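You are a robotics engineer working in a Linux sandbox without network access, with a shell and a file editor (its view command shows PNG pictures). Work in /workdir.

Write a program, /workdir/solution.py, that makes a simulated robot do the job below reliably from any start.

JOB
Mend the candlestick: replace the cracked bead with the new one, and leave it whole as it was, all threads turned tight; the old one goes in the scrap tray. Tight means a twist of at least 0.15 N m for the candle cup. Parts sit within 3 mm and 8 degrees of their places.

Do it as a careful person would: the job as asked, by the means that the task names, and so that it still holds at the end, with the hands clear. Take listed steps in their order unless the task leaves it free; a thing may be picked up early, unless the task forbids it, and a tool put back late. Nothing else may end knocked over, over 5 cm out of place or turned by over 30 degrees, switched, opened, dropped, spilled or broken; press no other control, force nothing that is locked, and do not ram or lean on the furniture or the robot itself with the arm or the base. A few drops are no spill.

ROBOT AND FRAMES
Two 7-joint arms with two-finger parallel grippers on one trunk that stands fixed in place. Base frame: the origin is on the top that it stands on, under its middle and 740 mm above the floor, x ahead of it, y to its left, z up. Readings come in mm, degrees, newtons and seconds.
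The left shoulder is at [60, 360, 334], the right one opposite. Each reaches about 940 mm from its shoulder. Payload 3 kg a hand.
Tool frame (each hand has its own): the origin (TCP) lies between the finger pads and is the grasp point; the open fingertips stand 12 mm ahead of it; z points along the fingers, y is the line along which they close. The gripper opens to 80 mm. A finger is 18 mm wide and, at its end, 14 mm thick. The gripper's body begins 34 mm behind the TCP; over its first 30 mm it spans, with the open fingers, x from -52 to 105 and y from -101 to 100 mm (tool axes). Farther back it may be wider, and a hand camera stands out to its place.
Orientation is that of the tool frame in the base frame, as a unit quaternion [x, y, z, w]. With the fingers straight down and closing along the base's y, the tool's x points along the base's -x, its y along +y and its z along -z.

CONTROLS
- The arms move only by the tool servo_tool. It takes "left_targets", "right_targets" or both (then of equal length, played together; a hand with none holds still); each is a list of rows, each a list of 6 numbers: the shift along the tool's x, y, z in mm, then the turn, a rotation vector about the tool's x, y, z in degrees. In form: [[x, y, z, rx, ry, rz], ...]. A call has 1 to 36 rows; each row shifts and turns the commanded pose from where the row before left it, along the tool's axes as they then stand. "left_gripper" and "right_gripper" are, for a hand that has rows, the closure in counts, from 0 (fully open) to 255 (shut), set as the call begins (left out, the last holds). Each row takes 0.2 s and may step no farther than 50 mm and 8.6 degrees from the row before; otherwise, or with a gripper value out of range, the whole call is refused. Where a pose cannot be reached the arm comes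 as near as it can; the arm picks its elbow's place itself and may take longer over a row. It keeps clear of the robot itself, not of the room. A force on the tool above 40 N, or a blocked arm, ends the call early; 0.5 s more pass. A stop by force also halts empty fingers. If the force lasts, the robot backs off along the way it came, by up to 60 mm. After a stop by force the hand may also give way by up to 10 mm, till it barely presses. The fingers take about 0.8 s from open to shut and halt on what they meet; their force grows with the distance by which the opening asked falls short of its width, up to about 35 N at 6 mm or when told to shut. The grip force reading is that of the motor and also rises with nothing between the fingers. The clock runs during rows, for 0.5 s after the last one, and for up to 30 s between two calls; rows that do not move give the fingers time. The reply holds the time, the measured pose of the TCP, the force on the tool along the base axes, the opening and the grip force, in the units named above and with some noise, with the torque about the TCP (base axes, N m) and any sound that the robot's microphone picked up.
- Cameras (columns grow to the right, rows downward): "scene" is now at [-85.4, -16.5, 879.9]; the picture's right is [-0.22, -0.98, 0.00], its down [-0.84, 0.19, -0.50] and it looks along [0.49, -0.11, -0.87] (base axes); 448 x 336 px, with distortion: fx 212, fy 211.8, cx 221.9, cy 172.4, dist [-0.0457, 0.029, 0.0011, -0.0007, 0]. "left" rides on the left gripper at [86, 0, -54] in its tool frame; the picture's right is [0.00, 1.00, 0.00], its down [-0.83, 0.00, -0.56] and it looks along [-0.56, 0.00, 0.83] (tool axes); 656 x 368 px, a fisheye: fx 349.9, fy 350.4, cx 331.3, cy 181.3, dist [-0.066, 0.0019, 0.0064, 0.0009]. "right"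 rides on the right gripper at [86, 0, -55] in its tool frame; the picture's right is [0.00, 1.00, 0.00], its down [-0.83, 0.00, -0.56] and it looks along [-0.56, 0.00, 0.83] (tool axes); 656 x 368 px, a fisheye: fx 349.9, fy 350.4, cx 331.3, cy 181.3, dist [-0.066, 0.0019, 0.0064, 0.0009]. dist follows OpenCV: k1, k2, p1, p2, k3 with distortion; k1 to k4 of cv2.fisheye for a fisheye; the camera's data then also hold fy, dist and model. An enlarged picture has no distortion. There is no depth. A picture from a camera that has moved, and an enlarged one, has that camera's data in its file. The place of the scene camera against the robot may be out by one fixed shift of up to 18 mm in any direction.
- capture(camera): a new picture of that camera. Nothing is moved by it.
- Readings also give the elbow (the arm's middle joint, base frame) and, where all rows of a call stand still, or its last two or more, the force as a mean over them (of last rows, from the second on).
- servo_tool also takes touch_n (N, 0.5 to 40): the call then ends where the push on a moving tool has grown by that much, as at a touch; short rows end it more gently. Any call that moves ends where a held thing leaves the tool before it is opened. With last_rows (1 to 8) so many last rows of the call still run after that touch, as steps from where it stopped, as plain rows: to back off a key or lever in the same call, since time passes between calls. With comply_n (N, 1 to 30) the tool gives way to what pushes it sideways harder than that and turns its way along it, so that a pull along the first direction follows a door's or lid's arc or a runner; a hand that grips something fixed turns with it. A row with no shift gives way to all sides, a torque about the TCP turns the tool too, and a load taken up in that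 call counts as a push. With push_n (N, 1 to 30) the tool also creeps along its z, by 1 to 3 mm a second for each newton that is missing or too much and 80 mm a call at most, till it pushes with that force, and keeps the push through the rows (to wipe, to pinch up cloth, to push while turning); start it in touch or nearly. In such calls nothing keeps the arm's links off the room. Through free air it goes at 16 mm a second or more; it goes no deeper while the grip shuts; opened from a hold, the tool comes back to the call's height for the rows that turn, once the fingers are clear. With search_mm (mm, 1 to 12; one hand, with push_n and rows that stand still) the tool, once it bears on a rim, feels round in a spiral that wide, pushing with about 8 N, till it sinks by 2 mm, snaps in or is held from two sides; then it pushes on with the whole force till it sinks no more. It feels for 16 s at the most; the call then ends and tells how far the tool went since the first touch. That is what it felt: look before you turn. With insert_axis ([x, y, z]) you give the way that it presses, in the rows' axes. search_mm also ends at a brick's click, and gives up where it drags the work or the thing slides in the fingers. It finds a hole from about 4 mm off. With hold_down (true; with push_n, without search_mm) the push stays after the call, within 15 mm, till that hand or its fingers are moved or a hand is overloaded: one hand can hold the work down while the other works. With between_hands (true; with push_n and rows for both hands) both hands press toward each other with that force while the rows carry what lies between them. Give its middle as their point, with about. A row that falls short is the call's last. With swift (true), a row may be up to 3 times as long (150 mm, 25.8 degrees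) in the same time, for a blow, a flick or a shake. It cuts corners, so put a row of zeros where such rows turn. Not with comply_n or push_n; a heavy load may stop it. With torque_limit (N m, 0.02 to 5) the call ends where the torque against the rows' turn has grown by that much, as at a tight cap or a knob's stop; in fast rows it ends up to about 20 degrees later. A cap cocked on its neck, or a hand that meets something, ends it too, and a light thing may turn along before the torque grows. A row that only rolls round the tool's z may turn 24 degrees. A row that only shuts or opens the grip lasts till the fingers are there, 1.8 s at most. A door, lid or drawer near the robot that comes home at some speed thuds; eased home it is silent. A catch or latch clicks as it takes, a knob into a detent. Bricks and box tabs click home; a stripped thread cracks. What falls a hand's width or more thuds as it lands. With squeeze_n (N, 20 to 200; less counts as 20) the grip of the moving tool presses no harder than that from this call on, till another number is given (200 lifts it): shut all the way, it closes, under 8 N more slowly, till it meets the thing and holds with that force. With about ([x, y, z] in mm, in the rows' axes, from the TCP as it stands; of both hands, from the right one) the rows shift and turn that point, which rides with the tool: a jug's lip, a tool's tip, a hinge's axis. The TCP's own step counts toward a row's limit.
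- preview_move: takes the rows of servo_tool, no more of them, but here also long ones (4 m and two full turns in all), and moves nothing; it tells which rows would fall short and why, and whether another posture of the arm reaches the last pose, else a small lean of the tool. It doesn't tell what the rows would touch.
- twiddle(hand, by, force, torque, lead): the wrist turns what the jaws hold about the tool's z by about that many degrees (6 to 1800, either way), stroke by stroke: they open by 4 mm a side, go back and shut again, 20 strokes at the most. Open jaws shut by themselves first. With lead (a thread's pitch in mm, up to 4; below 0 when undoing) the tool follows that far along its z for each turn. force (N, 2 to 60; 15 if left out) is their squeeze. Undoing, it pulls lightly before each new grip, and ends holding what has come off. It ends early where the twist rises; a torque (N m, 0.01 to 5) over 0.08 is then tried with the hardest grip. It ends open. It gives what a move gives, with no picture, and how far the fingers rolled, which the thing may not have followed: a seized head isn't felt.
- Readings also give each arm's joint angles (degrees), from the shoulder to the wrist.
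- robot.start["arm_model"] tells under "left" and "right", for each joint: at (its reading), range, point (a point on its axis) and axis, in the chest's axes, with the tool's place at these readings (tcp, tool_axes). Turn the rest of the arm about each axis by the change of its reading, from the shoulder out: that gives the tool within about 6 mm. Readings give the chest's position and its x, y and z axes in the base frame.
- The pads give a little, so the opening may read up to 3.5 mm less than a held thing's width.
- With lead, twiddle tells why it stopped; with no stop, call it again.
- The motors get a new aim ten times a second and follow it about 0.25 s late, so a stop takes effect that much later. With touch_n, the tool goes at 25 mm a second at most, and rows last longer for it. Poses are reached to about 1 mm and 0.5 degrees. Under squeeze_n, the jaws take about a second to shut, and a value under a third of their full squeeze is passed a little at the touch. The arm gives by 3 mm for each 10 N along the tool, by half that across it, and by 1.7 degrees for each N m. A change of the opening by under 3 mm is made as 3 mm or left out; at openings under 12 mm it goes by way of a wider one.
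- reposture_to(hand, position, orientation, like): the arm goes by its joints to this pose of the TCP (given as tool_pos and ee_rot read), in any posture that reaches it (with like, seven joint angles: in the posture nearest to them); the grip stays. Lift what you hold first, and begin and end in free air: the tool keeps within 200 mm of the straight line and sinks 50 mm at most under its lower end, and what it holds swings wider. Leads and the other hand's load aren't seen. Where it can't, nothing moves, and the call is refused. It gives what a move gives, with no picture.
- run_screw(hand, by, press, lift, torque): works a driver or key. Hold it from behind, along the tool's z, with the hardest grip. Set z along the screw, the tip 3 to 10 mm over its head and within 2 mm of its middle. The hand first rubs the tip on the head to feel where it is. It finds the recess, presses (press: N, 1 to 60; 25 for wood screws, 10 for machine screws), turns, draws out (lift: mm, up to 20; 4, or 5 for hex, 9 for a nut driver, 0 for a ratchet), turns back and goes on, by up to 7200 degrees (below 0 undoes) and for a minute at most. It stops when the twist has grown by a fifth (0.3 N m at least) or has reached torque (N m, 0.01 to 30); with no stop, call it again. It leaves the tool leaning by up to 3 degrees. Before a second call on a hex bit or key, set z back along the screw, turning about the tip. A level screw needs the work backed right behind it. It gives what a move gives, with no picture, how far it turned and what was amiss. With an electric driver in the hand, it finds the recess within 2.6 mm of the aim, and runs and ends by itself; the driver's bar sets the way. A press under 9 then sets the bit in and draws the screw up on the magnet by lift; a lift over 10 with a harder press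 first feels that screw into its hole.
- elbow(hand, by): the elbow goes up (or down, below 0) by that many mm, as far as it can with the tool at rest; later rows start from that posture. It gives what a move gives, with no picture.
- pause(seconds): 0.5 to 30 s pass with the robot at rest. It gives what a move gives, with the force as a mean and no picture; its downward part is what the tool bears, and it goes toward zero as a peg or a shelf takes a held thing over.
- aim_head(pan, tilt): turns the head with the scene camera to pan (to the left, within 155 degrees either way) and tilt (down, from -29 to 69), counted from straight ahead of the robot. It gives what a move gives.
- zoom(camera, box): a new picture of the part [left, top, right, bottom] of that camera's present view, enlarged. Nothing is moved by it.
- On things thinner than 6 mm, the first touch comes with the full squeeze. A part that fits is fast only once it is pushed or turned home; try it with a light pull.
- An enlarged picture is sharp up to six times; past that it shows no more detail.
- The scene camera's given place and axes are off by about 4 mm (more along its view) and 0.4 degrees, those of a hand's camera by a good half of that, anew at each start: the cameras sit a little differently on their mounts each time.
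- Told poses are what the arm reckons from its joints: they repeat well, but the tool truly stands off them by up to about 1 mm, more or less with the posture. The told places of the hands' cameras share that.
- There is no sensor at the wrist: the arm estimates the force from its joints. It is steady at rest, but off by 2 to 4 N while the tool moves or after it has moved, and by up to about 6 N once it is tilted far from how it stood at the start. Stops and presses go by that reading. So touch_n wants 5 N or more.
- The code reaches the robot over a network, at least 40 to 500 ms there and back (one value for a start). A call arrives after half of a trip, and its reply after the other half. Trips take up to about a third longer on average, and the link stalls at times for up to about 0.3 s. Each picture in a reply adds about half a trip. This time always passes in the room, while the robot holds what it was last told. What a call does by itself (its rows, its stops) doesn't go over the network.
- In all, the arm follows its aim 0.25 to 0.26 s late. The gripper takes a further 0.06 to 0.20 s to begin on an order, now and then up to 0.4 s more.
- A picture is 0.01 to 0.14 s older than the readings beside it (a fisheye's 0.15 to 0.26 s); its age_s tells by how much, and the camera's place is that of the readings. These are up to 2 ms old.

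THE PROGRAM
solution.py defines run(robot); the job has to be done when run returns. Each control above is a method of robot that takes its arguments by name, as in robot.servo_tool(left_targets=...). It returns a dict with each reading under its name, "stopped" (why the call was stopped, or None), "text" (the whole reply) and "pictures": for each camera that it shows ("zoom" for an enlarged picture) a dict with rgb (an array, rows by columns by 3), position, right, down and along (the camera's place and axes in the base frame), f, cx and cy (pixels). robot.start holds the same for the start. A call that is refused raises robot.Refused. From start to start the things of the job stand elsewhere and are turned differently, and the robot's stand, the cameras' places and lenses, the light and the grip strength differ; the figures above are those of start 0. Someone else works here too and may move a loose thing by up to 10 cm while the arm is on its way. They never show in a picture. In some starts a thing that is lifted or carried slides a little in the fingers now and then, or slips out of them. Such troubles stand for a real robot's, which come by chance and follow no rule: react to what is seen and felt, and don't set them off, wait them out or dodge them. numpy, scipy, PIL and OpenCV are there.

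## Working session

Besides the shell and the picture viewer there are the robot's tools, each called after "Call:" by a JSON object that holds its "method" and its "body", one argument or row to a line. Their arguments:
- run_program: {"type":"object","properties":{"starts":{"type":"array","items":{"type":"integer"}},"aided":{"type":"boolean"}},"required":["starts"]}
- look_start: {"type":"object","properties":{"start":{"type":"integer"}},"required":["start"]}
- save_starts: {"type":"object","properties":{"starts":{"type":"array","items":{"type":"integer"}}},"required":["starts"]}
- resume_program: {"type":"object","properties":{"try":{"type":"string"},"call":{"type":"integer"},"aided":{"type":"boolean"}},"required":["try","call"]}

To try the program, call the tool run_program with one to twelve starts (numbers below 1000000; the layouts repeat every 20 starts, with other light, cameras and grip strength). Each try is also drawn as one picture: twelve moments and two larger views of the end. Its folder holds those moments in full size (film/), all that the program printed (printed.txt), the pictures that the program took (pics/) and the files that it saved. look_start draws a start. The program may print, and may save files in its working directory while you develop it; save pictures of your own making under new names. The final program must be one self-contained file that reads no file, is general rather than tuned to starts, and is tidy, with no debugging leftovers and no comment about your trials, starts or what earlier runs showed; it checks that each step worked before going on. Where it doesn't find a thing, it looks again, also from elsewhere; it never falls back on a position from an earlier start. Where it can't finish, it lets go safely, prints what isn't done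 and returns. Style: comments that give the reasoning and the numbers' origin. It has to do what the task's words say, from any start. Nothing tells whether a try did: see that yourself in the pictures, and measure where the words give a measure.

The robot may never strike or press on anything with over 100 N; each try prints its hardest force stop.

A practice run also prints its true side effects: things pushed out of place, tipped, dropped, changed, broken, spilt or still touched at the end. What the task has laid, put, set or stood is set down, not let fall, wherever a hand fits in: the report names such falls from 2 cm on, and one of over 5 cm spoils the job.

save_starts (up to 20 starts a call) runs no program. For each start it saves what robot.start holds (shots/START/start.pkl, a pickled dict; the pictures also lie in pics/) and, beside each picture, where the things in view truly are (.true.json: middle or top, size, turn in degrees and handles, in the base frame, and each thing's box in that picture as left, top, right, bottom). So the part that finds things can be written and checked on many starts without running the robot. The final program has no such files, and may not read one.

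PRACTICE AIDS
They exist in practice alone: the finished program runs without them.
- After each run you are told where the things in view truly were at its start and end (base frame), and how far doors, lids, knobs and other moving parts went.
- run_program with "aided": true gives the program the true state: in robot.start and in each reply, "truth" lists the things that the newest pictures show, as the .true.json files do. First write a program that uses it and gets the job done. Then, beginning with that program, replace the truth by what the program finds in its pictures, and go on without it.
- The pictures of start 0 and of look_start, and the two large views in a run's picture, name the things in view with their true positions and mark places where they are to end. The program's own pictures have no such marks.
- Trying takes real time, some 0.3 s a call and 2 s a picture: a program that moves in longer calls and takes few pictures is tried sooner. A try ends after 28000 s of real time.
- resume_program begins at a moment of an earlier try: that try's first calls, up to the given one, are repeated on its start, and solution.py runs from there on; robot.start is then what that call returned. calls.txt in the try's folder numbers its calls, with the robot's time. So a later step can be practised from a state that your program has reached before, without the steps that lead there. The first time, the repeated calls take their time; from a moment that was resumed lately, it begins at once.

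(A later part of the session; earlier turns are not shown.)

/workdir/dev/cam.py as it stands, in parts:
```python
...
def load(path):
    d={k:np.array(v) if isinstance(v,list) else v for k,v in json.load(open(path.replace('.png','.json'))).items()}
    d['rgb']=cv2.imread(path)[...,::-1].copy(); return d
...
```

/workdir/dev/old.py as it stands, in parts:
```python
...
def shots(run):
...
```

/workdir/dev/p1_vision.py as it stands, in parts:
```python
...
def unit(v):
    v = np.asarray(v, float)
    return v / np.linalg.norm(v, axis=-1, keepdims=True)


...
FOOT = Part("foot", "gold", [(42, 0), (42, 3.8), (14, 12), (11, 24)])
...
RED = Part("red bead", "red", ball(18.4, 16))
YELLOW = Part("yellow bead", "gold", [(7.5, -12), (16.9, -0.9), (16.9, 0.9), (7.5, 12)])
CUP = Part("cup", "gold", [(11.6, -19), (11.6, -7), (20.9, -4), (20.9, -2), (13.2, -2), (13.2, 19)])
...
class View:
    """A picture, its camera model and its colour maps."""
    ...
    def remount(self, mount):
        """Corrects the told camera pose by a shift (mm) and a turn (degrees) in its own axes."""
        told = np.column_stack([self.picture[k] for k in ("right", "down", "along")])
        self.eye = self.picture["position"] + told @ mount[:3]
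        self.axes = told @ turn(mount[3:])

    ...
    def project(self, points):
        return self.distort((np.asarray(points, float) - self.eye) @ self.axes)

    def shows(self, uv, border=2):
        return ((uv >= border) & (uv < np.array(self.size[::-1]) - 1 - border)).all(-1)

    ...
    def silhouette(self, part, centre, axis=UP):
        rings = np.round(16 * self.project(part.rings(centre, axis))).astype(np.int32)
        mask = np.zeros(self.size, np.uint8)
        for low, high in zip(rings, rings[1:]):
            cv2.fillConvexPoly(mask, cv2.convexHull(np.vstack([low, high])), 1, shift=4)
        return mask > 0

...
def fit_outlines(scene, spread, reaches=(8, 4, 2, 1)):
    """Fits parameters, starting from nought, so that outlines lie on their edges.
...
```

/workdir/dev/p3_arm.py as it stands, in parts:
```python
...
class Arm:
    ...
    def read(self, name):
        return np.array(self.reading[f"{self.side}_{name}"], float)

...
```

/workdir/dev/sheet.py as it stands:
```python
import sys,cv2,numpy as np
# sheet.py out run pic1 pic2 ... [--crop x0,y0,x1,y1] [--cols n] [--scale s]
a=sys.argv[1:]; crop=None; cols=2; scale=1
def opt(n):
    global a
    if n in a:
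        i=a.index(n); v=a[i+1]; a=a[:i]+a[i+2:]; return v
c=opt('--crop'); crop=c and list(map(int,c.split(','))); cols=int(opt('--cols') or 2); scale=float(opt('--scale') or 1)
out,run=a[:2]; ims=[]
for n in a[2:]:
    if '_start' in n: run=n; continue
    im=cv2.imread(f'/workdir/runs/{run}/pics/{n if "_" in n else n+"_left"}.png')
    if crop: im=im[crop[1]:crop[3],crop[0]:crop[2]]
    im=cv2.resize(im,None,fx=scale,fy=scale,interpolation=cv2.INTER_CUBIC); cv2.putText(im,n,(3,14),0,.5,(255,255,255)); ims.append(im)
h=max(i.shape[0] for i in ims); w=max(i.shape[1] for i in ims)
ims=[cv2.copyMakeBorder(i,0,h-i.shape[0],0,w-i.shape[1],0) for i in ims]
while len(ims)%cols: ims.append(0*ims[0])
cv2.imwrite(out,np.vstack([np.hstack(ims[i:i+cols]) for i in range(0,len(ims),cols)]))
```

View /workdir/runs/011_start0/film.png

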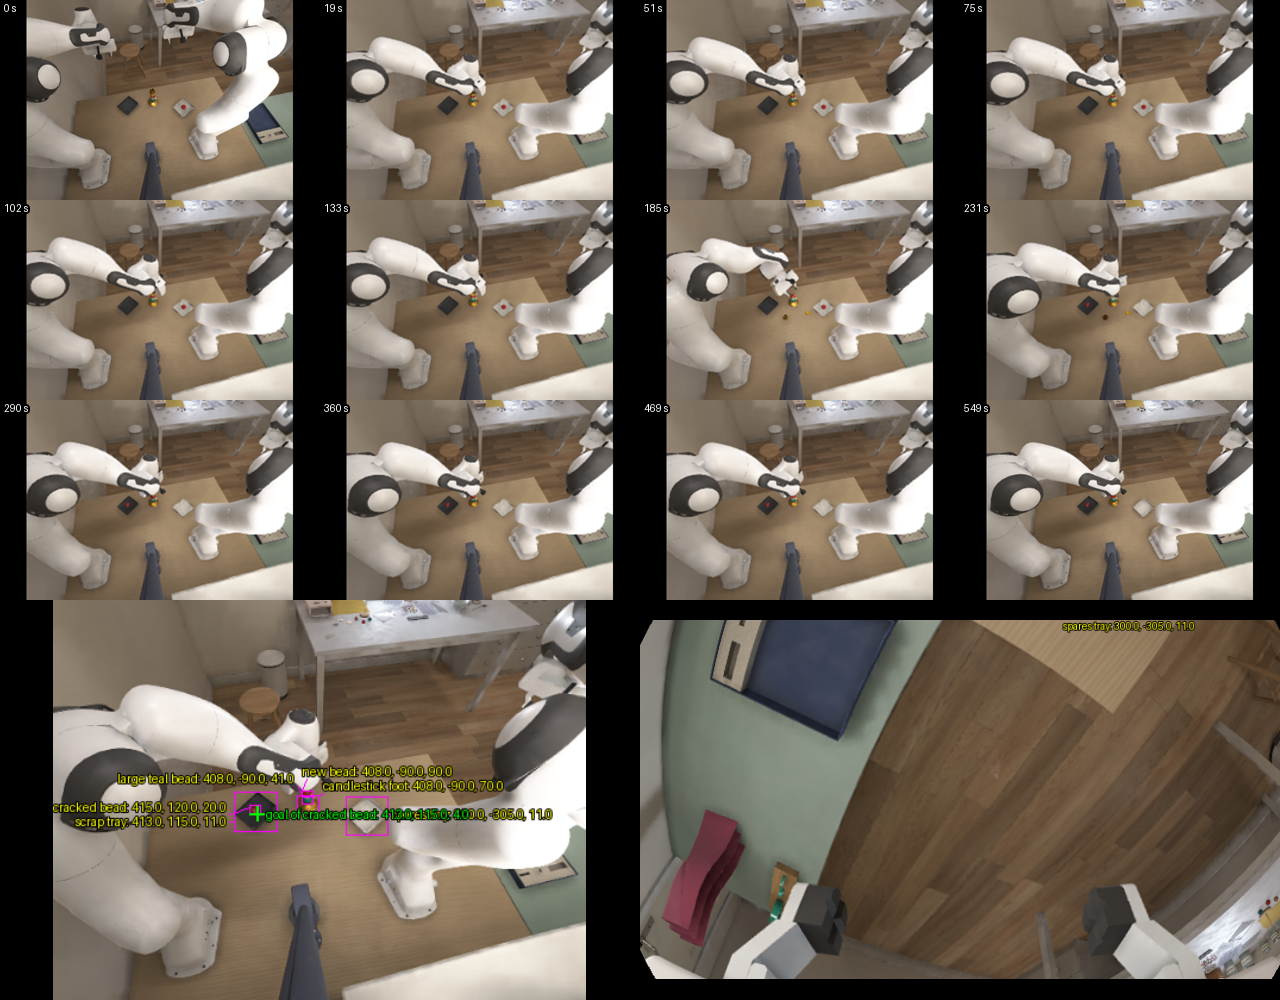

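```bash
cd /workdir && python3 dev/sheet.py /tmp/s.png 011_start3 006 015 138 145 153 156 166 168 177 209 212 214 --cols 3 --scale 0.8
```

```text
(no output)
```

View /tmp/s.png

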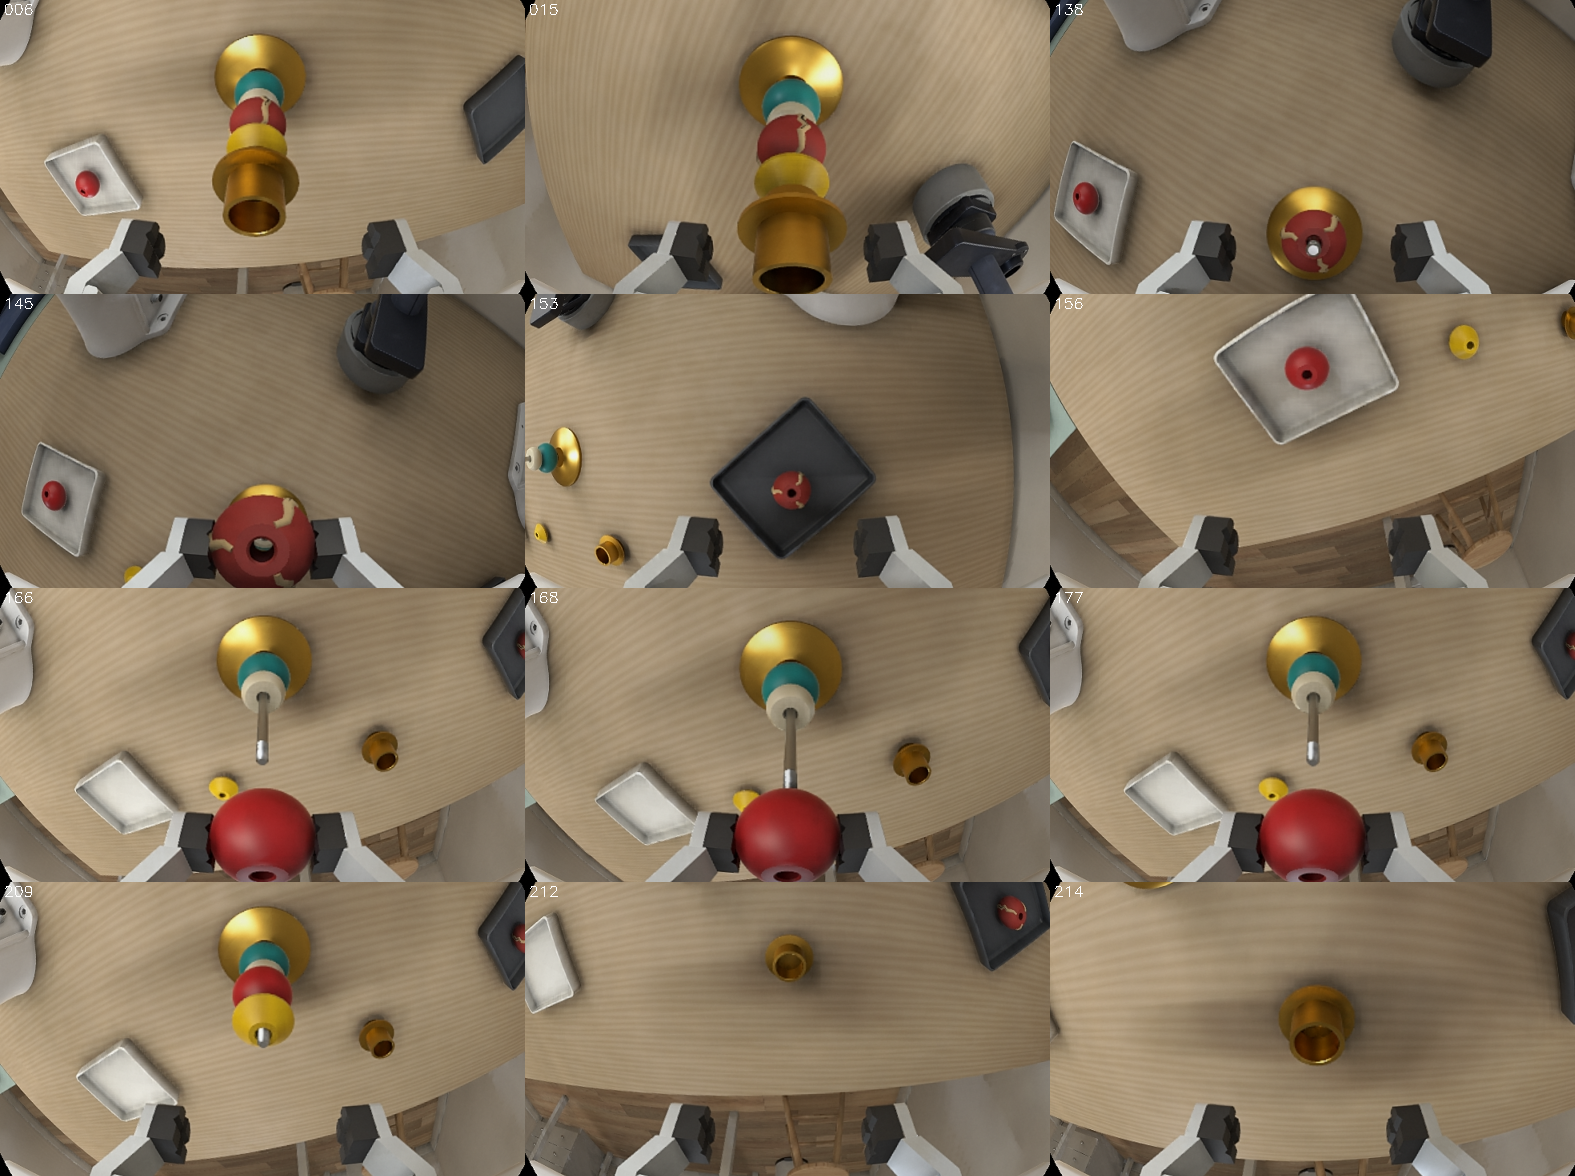

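```bash
cd /workdir && cut -c1-230 runs/011_start3/log.txt | sed -n '38,66p'; cat runs/011_start3/printed.txt | head -30; cat dev/t4.py dev/t5.py dev/t6.py dev/cam.py
```

```text
111 194.2 stick True [-0.19 -0.14 -90.00] || F[233,-50,70]y124 C[360,30,19]y51 Y[350,-149,12]y153 K[233,-50,90]y124 N[323,-297,20]y97
115 201.2 clasp red bead 34.60 || F[233,-50,70]y124 C[360,30,19]y51 Y[350,-149,12]y153 K[233,-51,90]y136t1 N[323,-297,20]y97
117 204.3 foot stayed False || F[233,-50,70]y124 C[360,30,19]y51 Y[350,-149,12]y153 K[234,-50,184]y136t1 N[323,-297,20]y97
117 204.3 held red bead [0.78 -0.51 4.59] [44.66 -0.43] 0.82 || F[233,-50,70]y124 C[360,30,19]y51 Y[350,-149,12]y153 K[234,-50,184]y136t1 N[323,-297,20]y97
117 204.3 plan [296.00 276.00 22.00] 61.74 15.00 35.00 || F[233,-50,70]y124 C[360,30,19]y51 Y[350,-149,12]y153 K[234,-50,184]y136t1 N[323,-297,20]y97
119 208.9 scrap [[288.00 268.00 0.00] 126] || F[233,-50,70]y124 C[360,30,19]y51 Y[350,-149,12]y153 K[333,273,190]y107t20 N[323,-297,20]y97
119 208.9 plan [288.00 268.00 22.00] 63.89 15.00 35.00 || F[233,-50,70]y124 C[360,30,19]y51 Y[350,-149,12]y153 K[333,273,190]y107t20 N[323,-297,20]y97
121 214.0 lowered [1.09 0.19 0.79] stopped in row 5 (left hand): the force on the tool changed  || F[233,-50,70]y124 C[360,30,19]y51 Y[350,-149,12]y153 K[290,269,22]y105t20 N[323,-297,20]y97
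124 217.6 plan [328.90 -293.94 20.00] 68.79 45.00 0.00 || F[233,-50,70]y124 C[360,30,19]y51 Y[350,-149,12]y153 K[297,268,20]y107 N[323,-297,20]y97
126 222.1 pick new [323.48 -297.49 20.39] [-0.56 2.01] 1.00 || F[233,-50,70]y124 C[360,30,19]y51 Y[350,-149,12]y153 K[297,268,20]y107 N[323,-297,20]y97
128 224.4 pick new [323.11 -297.41 21.10] [-0.80 0.36] 1.00 || F[233,-50,70]y124 C[360,30,19]y51 Y[350,-149,12]y153 K[297,268,20]y107 N[323,-297,20]y97
133 233.1 clasp red bead 35.50 || F[233,-50,70]y124 C[360,30,19]y51 Y[350,-149,12]y153 K[297,268,20]y107 N[323,-297,20]y90
133 233.1 plan [233.43 -51.11 160.00] 69.98 45.00 0.13 || F[233,-50,70]y124 C[360,30,19]y51 Y[350,-149,12]y153 K[297,268,20]y107 N[323,-297,20]y90
135 237.7 stick True [233.14 -51.07 0.00] || F[233,-50,70]y124 C[360,30,19]y51 Y[350,-149,12]y153 K[297,268,20]y107 N[235,-50,180]y90
135 237.7 held red bead [0.55 -0.64 5.40] [0.13 0.09] 0.78 || F[233,-50,70]y124 C[360,30,19]y51 Y[350,-149,12]y153 K[297,268,20]y107 N[235,-50,180]y90
137 239.8 stick True [233.47 -51.23 0.00] || F[233,-50,70]y124 C[360,30,19]y51 Y[350,-149,12]y153 K[297,268,20]y107 N[233,-51,160]y90
137 239.8 held red bead [0.53 -0.62 5.40] [0.13 0.10] 0.78 || F[233,-50,70]y124 C[360,30,19]y51 Y[350,-149,12]y153 K[297,268,20]y107 N[233,-51,160]y90
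139 243.2 put_on 153.50 [0.30 -0.03 51.40] [-0.60 -0.60 0.90] stopped in row 3 (left hand): the force on the tool changed  || F[233,-50,70]y124 C[360,30,19]y51 Y[350,-149,12]y153 K[297,268,20]y107 N[234,-51,153]y90t1
141 244.5 stick True [233.39 -51.11 0.00] || F[233,-50,70]y124 C[360,30,19]y51 Y[350,-149,12]y153 K[297,268,20]y107 N[234,-50,180]y90t1
141 244.5 held red bead [0.55 -0.65 5.21] [0.13 0.10] 0.77 || F[233,-50,70]y124 C[360,30,19]y51 Y[350,-149,12]y153 K[297,268,20]y107 N[234,-50,180]y90t1
143 246.6 stick True [233.56 -51.21 0.00] || F[233,-50,70]y124 C[360,30,19]y51 Y[350,-149,12]y153 K[297,268,20]y107 N[234,-51,160]y90t1
143 246.6 held red bead [0.56 -0.63 5.18] [0.14 0.10] 0.77 || F[233,-50,70]y124 C[360,30,19]y51 Y[350,-149,12]y153 K[297,268,20]y107 N[234,-51,160]y90t1
144 248.9 put_on 153.43 [-0.02 -0.75 51.10] [-0.40 -0.50 1.20] stopped in row 4 (left hand): the force on the tool changed  || F[233,-50,70]y124 C[360,30,19]y51 Y[350,-149,12]y153 K[297,268,20]y107 N[234,-51,153]y90t2
146 250.1 stick True [233.61 -51.02 0.00] || F[233,-50,70]y124 C[360,30,19]y51 Y[350,-149,12]y153 K[297,268,20]y107 N[234,-51,180]y90t2
146 250.1 held red bead [0.60 -0.66 5.05] [0.15 0.10] 0.78 || F[233,-50,70]y124 C[360,30,19]y51 Y[350,-149,12]y153 K[297,268,20]y107 N[234,-51,180]y90t2
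148 251.9 stick True [233.54 -50.92 0.00] || F[233,-50,70]y124 C[360,30,19]y51 Y[350,-149,12]y153 K[297,268,20]y107 N[234,-50,159]y90t2
148 251.9 held red bead [0.56 -0.65 5.11] [0.15 0.10] 0.77 || F[233,-50,70]y124 C[360,30,19]y51 Y[350,-149,12]y153 K[297,268,20]y107 N[234,-50,159]y90t2
152 260.4 put_on 102.40 [-0.61 0.24 0.00] [-0.70 -1.20 0.70] None || F[233,-50,70]y124 C[360,30,19]y51 Y[350,-149,12]y153 K[297,268,20]y107 N[234,-50,102]y90t2
155 263.5 on_rod red bead 88.64 [-0.09 -0.18 -1.36] [0.60] || F[233,-50,70]y124 C[360,30,19]y51 Y[350,-149,12]y153 K[297,268,20]y107 N[233,-51,90]y92
Traceback (most recent call last):
  File "solution.py", line 893, in run
    _run(_Spy(robot))
    ~~~~^^^^^^^^^^^^^
  File "solution.py", line 860, in run
    Job(robot).mend()
    ~~~~~~~~~~~~~~~^^
  File "solution.py", line 852, in mend
    self.screw_down(self.put_on(STROKE[1]))
                    ~~~~~~~~~~~^^^^^^^^^^^
  File "solution.py", line 791, in put_on
    self.travel(self.stick + above + extra * UP - rotation @ self.held[1], rotation)
    ~~~~~~~~~~~^^^^^^^^^^^^^^^^^^^^^^^^^^^^^^^^^^^^^^^^^^^^^^^^^^^^^^^^^^^^^^^^^^^^^
  File "solution.py", line 648, in travel
    self.checked(self.arm.move(*stops, pace=28 if self.held else 42, **options))
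    ~~~~~~~~~~~~^^^^^^^^^^^^^^^^^^^^^^^^^^^^^^^^^^^^^^^^^^^^^^^^^^^^^^^^^^^^^^^^
  File "solution.py", line 636, in checked
    raise Slipped(stopped)
<run_path>.Slipped: stopped in row 5 (left hand): the held thing left the tool; the commanded pose is now the measured one
import sys; sys.path.insert(0,'/workdir/dev')
exec(open('/workdir/dev/p1_vision.py').read()); TRAY=(130,110,22); exec(open('/workdir/dev/p2_find.py').read())
from cam import load; import json,time
for s in range(20):
    v=View(load(f'/workdir/shots/{s}/pics/000_scene.png')); T={t['name']:t for t in json.load(open(f'/workdir/shots/{s}/pics/000_scene.true.json'))['things']}
    t=blobs(v,v.masks['teal'],41,5,25); r=blobs(v,v.masks['red'],20,10,26)
    d=find_tray(v,True); w=find_tray(v,False)
    print(s,table_edge(v),'teal',[(p-T['candlestick foot']['centre'])[:2].round().tolist() for p,_ in t],'red',[(p-T['new bead']['centre'])[:2].round().tolist() for p,_ in r],'scrap',d and (d[0][:2].tolist(),d[1]),T.get('scrap tray',{}).get('centre'),T.get('scrap tray',{}).get('yaw'),'white',w and ((w[0]-T['new bead']['centre'])[:2].tolist(),w[1]-T['new bead']['yaw']))
m=np.array([0.76,1.66,4.03,-0.16,0.21,-0.23])
for f,part,c in [('009_start0/pics/121_left',RED,[300,-305,20]),('009_start0/pics/123_left',RED,[300,-305,20]),('009_start0/pics/131_left',RED,[407,-83.5,161]),('009_start0/pics/128_left',RED,[406,-83,177]),('009_start0/pics/134_left',RED,[406,-84,100]),('008_start0/pics/096_left',YELLOW,[276,-135,12]),('008_start0/pics/100_left',YELLOW,[276,-135,12]),('008_start0/pics/088_left',YELLOW,[407,-84,164]),('008_start0/pics/074_left',CUP,[407,-84,183]),('008_start0/pics/081_left',CUP,[297,-25,19]),('008_start0/pics/003_left',CUP,[407,-84,149])]:
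    v=View(load(f'/workdir/runs/{f}.png'),mount=m); c=np.array(c,float); t0=time.time()
    x,sh=fit_outlines(lambda x:[(v,part,c+x[:3],unit([x[3],x[4],1]))],np.array([5,5,5,.1,.1]))
    a,k=find_bore(v,part,c+x[:3]) if part is not CUP else (UP,0)
    print(f[-8:],part.name,x[:3].round(2),np.degrees(x[3:]).round(1),np.round(sh,2),'bore',np.degrees(a[:2]).round(1),round(k,2),round(time.time()-t0,2), find_tray(v,False))
import pickle,json,time
exec(open('/workdir/solution.py').read())
log=lambda *a:None
class R: pass
for s in range(20):
    r=R(); r.start=pickle.load(open(f'/workdir/shots/{s}/start.pkl','rb')); j=Job(r); v=View(r.start['pictures']['scene'])
    T={t['name']:t for t in json.load(open(f'/workdir/shots/{s}/pics/000_scene.true.json'))['things']}
    j.edge=table_edge(v); j.scrap=find_tray(v,True); j.spares=find_tray(v,False); j.stick=np.array(T['candlestick foot']['centre'])*[1,1,0]; j.loose['new']=np.array(T['new bead']['centre'])
    t0=time.time(); o=f'{s}'
    def rep(tag,m,a,tilts,**k):
        R_=j.plan(m,a,tilts,**k); p=m-a*R_[:,2]
        return f" {tag} h{j.arm.heading(m,R_):.0f} t{angle(R_[:,2],-UP):.0f} j{j.arm.joint_room(p,R_):.0f} c{j.clearance(p,R_,k.get('opening',60),k.get('on_rod',False),k.get('but')):.0f} |"
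    o+=f" stroke j{j.arm.joint_room(j.stick+161*UP,facing(j.arm.bearing(j.stick)-180)):.0f} |"
    for n,z in (('cup',19),('yel',12)):
        m=j.free_spot()+z*UP; o+=rep(f'{m[:2].astype(int)}',m,1,(0,)); j.loose[n]=m
    o+=rep('crack',j.stick+90*UP,4,(-50,),on_rod=True)+rep('scrap',j.scrap[0]+22*UP,4,(-35,),opening=52)+rep('new',j.loose['new'],6,(0,15),but='new')
    print(o,round(time.time()-t0,1))
exec(open('/workdir/dev/old.py').read())
import pickle
Rc=np.array([[0,1,0],[-.8290,0,-.5592],[-.5592,0,.8290]]).T
D=[]
for run in ['010_start0','011_start0','011_start1','011_start2','011_start3']:
    S,m,w=shots(run)
    p0=load(f'/workdir/runs/{run}/pics/000_left.png'); st=pickle.load(open(f'/workdir/shots/{run.split("start")[1]}/start.pkl','rb'))
    A0=np.column_stack([p0[k] for k in('right','down','along')]); R0=Rotation.from_quat(st['left_ee_rot']).as_matrix()
    tic=((np.array(st['left_tool_pos'])-p0['position'])@A0,A0.T@R0)
    for n,p,T,L in S:
        for l in L:
            if ' held ' in l:
                part={'cup':CUP,'yellow':YELLOW,'red':RED}[l.split()[3]]
                v=View(load(p),w,m); pic=v.picture; A=np.column_stack([pic[k] for k in('right','down','along')])
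                tcp=pic['position']+A@tic[0]; R=A@tic[1]
                key={CUP:'C',YELLOW:'Y'}.get(part) or ('K' if T['K'][2]>100 else 'N')
                D.append((run,n,p,v,part,tcp,R,(T[key]-tcp)@R,key))
if __name__=='__main__':
  for run,n,p,v,part,tcp,R,true,key in D:
    if key=='K': continue
    nom=np.array([0,0,{CUP:12,YELLOW:1,RED:6}[part]]); o=[]
    for off in ([0,0,0],[5,0,0],[-5,0,0],[0,0,5],[0,0,-5]):
        c=tcp+R@(nom+off); ax=-R[:,2]
        x,sh=fit_outlines(lambda x:[(v,part,c+R@x,ax)],np.array([6,1,6.]),(8,4,2,1))
        o.append(f'{(nom+off+x).round(1)} {sh[0]:.2f}')
    print(run,n,key,true.round(1),*o,sep=' | ')
import numpy as np, cv2, json, pickle
def load(path):
    d={k:np.array(v) if isinstance(v,list) else v for k,v in json.load(open(path.replace('.png','.json'))).items()}
    d['rgb']=cv2.imread(path)[...,::-1].copy(); return d
def project(pic,P):
    P=np.asarray(P,float)-pic['position']
    x,y,z=P@pic['right'],P@pic['down'],P@pic['along']
    m=pic.get('model')
    if m=='fisheye':
        r=np.hypot(x,y)+1e-9; t=np.arctan2(r,z); k=pic['dist']; t2=t*t
        s=t*(1+t2*(k[0]+t2*(k[1]+t2*(k[2]+t2*k[3]))))/r; x,y=x*s,y*s
    else:
        x,y=x/z,y/z
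        if m=='radial':
            k1,k2,p1,p2,k3=pic['dist']; r2=x*x+y*y; s=1+r2*(k1+r2*(k2+r2*k3))
            x,y=x*s+2*p1*x*y+p2*(r2+2*x*x),y*s+p1*(r2+2*y*y)+2*p2*x*y
    return np.stack([pic['cx']+pic['f']*x,pic['cy']+pic.get('fy',pic['f'])*y],-1)
def rectify(pic,c,w,z0,z1,s=5,grid=True):
    d=np.array([c[0],c[1],0])-pic['position']*[1,1,0]; d/=np.linalg.norm(d); e=np.array([d[1],-d[0],0])
    u=np.arange(-w*s,w*s+1)/s; z=np.arange(z1*s,z0*s-1,-1)/s
    P=np.array([c[0],c[1],0])+u[None,:,None]*e+z[:,None,None]*np.array([0,0,1.])
    m=project(pic,P).astype(np.float32); im=cv2.remap(pic['rgb'][...,::-1],m[...,0],m[...,1],cv2.INTER_CUBIC)
    if grid:
        for zz in range(int(np.ceil(z0/10)*10),z1+1,10):
            y=int((z1-zz)*s); im[min(y,im.shape[0]-1),::3]=0; cv2.putText(im,str(zz),(0,y-2),0,.4,(0,0,0))
        for uu in range(-int(w/10)*10,w+1,10): im[::3,int((uu+w)*s)]=0
    return im
```

```bash
cd /workdir && cat > dev/t7.py <<'EOF'
exec(open('/workdir/dev/t6.py').read().split("if __name__")[0])
np.set_printoptions(precision=2,suppress=True,linewidth=200)
for run in ['010_start0','011_start0','011_start1','011_start2','011_start3']:
    S,m,w=shots(run)
    P=[p for p in sorted(glob.glob(f'/workdir/runs/{run}/pics/*left.png'))][1:]
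    views=[View(load(p),w) for p in P[1:5]]
    F=S[0][2]['F']*[1,1,0]
    for tilt in (1e-4,0.01):
        def scene(x):
            ax=unit([x[8],x[9],1]); foot=F+[x[6],x[7],0]
            for v in views: v.remount(x[:6])
            return [(v,part,foot+z*ax,ax) for v in views for part,z in ((FOOT,0),(CUP,149))]
        x,sh=fit_outlines(scene,np.array([3,3,4,.3,.3,.3,10,10,tilt,tilt]))
        o=[]
        for r,n,p,v,part,tcp,R,true,key in D:
            if r==run and key in 'CN' and len(o)<3:
                v.remount(x[:6]); nom=np.array([0,0,{CUP:12,RED:6}[part]])
                y,s=fit_outlines(lambda y:[(v,part,tcp+R@(nom+y),-R[:,2])],np.array([3,2,3.]),(2,1))
                o.append(nom+y)
        print(run,x[:8],'top shift',139*x[8:],np.round(np.mean(sh),3),*o)
EOF
python3 dev/t7.py
```

```text
010_start0 [ 1.33  1.09  3.55 -0.31  0.01 -0.   -0.44  0.25] top shift [ 0. -0.] 0.726 [ 0.68 -0.12 12.37]
010_start0 [ 1.27  1.07  3.55 -0.31  0.03  0.01 -0.5   0.37] top shift [ 0.08 -0.16] 0.727 [ 0.65 -0.14 12.39]
011_start0 [ 1.41  1.38  3.59 -0.28  0.02 -0.02 -0.19  0.27] top shift [ 0. -0.] 0.727 [ 0.47 -0.04 11.36] [0.08 0.02 5.72] [-0.12  0.04  5.99]
011_start0 [ 1.37  1.38  3.59 -0.28  0.03 -0.01 -0.3   0.34] top shift [ 0.15 -0.09] 0.727 [ 0.47 -0.07 11.35] [ 0.06 -0.02  5.75] [-0.07  0.01  5.95]
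011_start1 [ 0.87  1.32  1.38 -0.01  0.27  0.04 -0.55  0.46] top shift [-0. -0.] 0.728 [-0.22 -0.05 11.57] [ 0.13 -0.08  4.82] [ 0.25 -0.07  4.72]
011_start1 [ 0.92  1.36  1.44  0.01  0.26  0.03 -0.4   0.5 ] top shift [-0.24 -0.05] 0.729 [-0.27 -0.03 11.62] [ 0.08 -0.06  4.91] [ 0.22 -0.06  4.74]
011_start2 [ 0.18 -0.13  1.72 -0.02  0.05  0.02  0.69 -0.7 ] top shift [-0.  0.] 0.681 [-0.28 -0.6  11.72] [ 0.28 -0.61  5.47] [ 0.55 -0.61  5.2 ]
011_start2 [ 0.24 -0.1   1.79 -0.02  0.04  0.01  0.78 -0.78] top shift [-0.14  0.11] 0.684 [-0.28 -0.55 11.74] [ 0.26 -0.56  5.47] [ 0.55 -0.6   5.22]
011_start3 [ 0.91 -0.31  3.6   0.01 -0.04  0.05  0.28 -0.58] top shift [-0.  0.] 0.746 [-0.16 -0.54 11.18] [ 0.51 -0.66  5.46] [ 0.51 -0.62  5.41]
011_start3 [ 0.95 -0.19  3.64  0.05 -0.05  0.04  0.43 -0.67] top shift [-0.22  0.17] 0.749 [-0.24 -0.52 11.21] [ 0.42 -0.61  5.48] [ 0.43 -0.6   5.45]
```

```bash
cd /workdir && cat > dev/t8.py <<'EOF'
exec(open('/workdir/dev/old.py').read())
np.set_printoptions(precision=2,suppress=True,linewidth=200)
for run in ['011_start0','011_start1','011_start2','011_start3']:
    S,m,w=shots(run); R={k:[] for k in 'CYKN'}
    for n,p,T,L in S:
        v=View(load(p),w,m)
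        for k,part in (('C',CUP),('Y',YELLOW),('K',RED),('N',RED)):
            c=T[k]
            if c[2]>30 or not v.shows(v.project(c),25): continue
            sil=v.silhouette(part,c); patch=sil&v.masks[part.colour]
            if patch.sum()<0.6*sil.sum(): continue
            hull=np.zeros(v.size,np.uint8); cv2.fillConvexPoly(hull,cv2.convexHull(np.argwhere(patch)[:,::-1].astype(np.int32)),1)
            inner=cv2.erode(hull,np.ones((5,5)))>0
            if not inner.any(): continue
            d=np.linalg.norm(c-v.eye)
            if k in 'CY': R[k].append((int(d),round(float(np.median(v.warm[patch])),2),round(float(np.median(v.golden[patch])),2),round(float(np.median(v.rgb[...,1][patch])/w[1]),2)))
            else: R[k].append((int(d),round(float(np.mean((v.warm[inner]<0.35)&(v.golden[inner]>-0.02))),3),round(float(np.mean(v.golden[inner]>np.median(v.golden[inner])+0.15)),3)))
    print(run)
    for k in R:
        r=sorted(set(R[k])); print(' ',k,r[::max(1,len(r)//9)])
EOF
python3 dev/t8.py
```

```text
011_start0
  C [(152, 0.25, 0.9, 0.51), (213, 0.23, 0.83, 0.47), (242, 0.17, 0.72, 0.52), (258, 0.25, 0.9, 0.59), (259, 0.25, 0.88, 0.56), (270, 0.24, 0.85, 0.52), (270, 0.24, 0.87, 0.53), (272, 0.17, 0.69, 0.66), (290, 0.24, 0.88, 0.53), (299, 0.15, 0.65, 0.74)]
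  Y [(151, 0.07, 1.12, 1.09), (191, 0.04, 0.88, 1.21), (250, 0.06, 1.19, 1.14), (276, 0.05, 1.0, 1.34), (304, 0.04, 0.96, 1.4)]
  K [(268, 0.093, 0.052), (314, 0.094, 0.038), (326, 0.098, 0.005), (329, 0.081, 0.008), (329, 0.101, 0.034), (330, 0.088, 0.033), (331, 0.087, 0.047), (331, 0.102, 0.057), (336, 0.127, 0.062)]
  N [(151, 0.0, 0.0), (234, 0.0, 0.0), (328, 0.0, 0.0), (352, 0.0, 0.0)]
011_start1
  C [(242, 0.2, 0.79, 0.54), (242, 0.21, 0.78, 0.61), (271, 0.16, 0.66, 0.53), (300, 0.15, 0.65, 0.64)]
  Y [(154, 0.08, 1.09, 0.99), (252, 0.08, 1.11, 1.02), (256, 0.06, 0.84, 1.2), (308, 0.06, 0.95, 1.21), (314, 0.06, 1.05, 1.23), (321, 0.06, 0.88, 1.17), (322, 0.06, 1.0, 1.18), (330, 0.06, 1.01, 1.18), (393, 0.07, 0.92, 1.27), (404, 0.07, 0.92, 1.19)]
  K [(271, 0.09, 0.055), (284, 0.134, 0.049), (290, 0.137, 0.059), (300, 0.129, 0.048), (305, 0.128, 0.068), (311, 0.127, 0.063), (312, 0.126, 0.041), (396, 0.157, 0.035), (396, 0.16, 0.0)]
  N [(154, 0.0, 0.0), (240, 0.0, 0.0), (323, 0.0, 0.0), (326, 0.0, 0.0), (334, 0.0, 0.0), (335, 0.0, 0.0), (341, 0.0, 0.0), (365, 0.0, 0.0)]
011_start2
  C [(152, 0.26, 0.83, 0.41), (243, 0.17, 0.71, 0.5), (243, 0.25, 0.85, 0.49), (244, 0.25, 0.84, 0.45), (268, 0.23, 0.8, 0.52), (277, 0.22, 0.76, 0.55), (315, 0.28, 0.81, 0.42), (317, 0.27, 0.82, 0.44), (326, 0.27, 0.84, 0.51), (327, 0.26, 0.82, 0.45)]
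  Y [(152, 0.09, 0.98, 0.85), (249, 0.08, 1.07, 0.97), (279, 0.09, 1.08, 0.77), (307, 0.08, 1.07, 0.79), (310, 0.06, 0.91, 1.04), (321, 0.05, 0.89, 1.1), (330, 0.06, 0.96, 1.2)]
  K [(270, 0.095, 0.086), (342, 0.096, 0.021), (342, 0.106, 0.018), (343, 0.097, 0.071), (344, 0.096, 0.043), (345, 0.102, 0.057), (347, 0.108, 0.041), (350, 0.109, 0.043), (353, 0.114, 0.046), (362, 0.099, 0.007)]
  N [(152, 0.0, 0.0), (245, 0.0, 0.0), (316, 0.0, 0.0), (320, 0.0, 0.0), (322, 0.0, 0.0), (331, 0.0, 0.0), (332, 0.0, 0.0), (340, 0.0, 0.0)]
011_start3
  C [(151, 0.27, 0.88, 0.4), (282, 0.25, 0.78, 0.43), (287, 0.25, 0.8, 0.46), (289, 0.27, 0.91, 0.49), (301, 0.25, 0.8, 0.48), (302, 0.26, 0.79, 0.45), (309, 0.26, 0.82, 0.45), (316, 0.27, 0.78, 0.51), (325, 0.27, 0.85, 0.51), (376, 0.24, 0.74, 0.57)]
  Y [(151, 0.09, 1.11, 0.92), (204, 0.07, 0.92, 0.99), (247, 0.09, 1.13, 0.98), (274, 0.07, 1.04, 1.03), (309, 0.06, 0.72, 1.25), (309, 0.06, 0.9, 1.22), (310, 0.06, 1.03, 1.33), (323, 0.06, 0.95, 1.16), (323, 0.06, 0.95, 1.17), (323, 0.06, 1.01, 1.24), (331, 0.06, 0.97, 1.16)]
  K [(269, 0.087, 0.064), (325, 0.127, 0.054)]
  N [(150, 0.0, 0.0), (236, 0.0, 0.0), (343, 0.0, 0.0), (345, 0.0, 0.0), (348, 0.0, 0.0), (352, 0.0, 0.0), (353, 0.0, 0.0), (354, 0.0, 0.0), (371, 0.0, 0.0)]
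```

```bash
cd /workdir && python3 -c "
import cv2,numpy as np
ims=[cv2.resize(cv2.imread(f'shots/{s}/pics/000_scene.png'),None,fx=.85,fy=.85,interpolation=cv2.INTER_AREA) for s in range(20)]
for s,i in enumerate(ims): cv2.putText(i,str(s),(3,14),0,.5,(255,255,255))
cv2.imwrite('/tmp/s.png',np.vstack([np.hstack(ims[i:i+5]) for i in range(0,20,5)]))"
```

```text
(no output)
```

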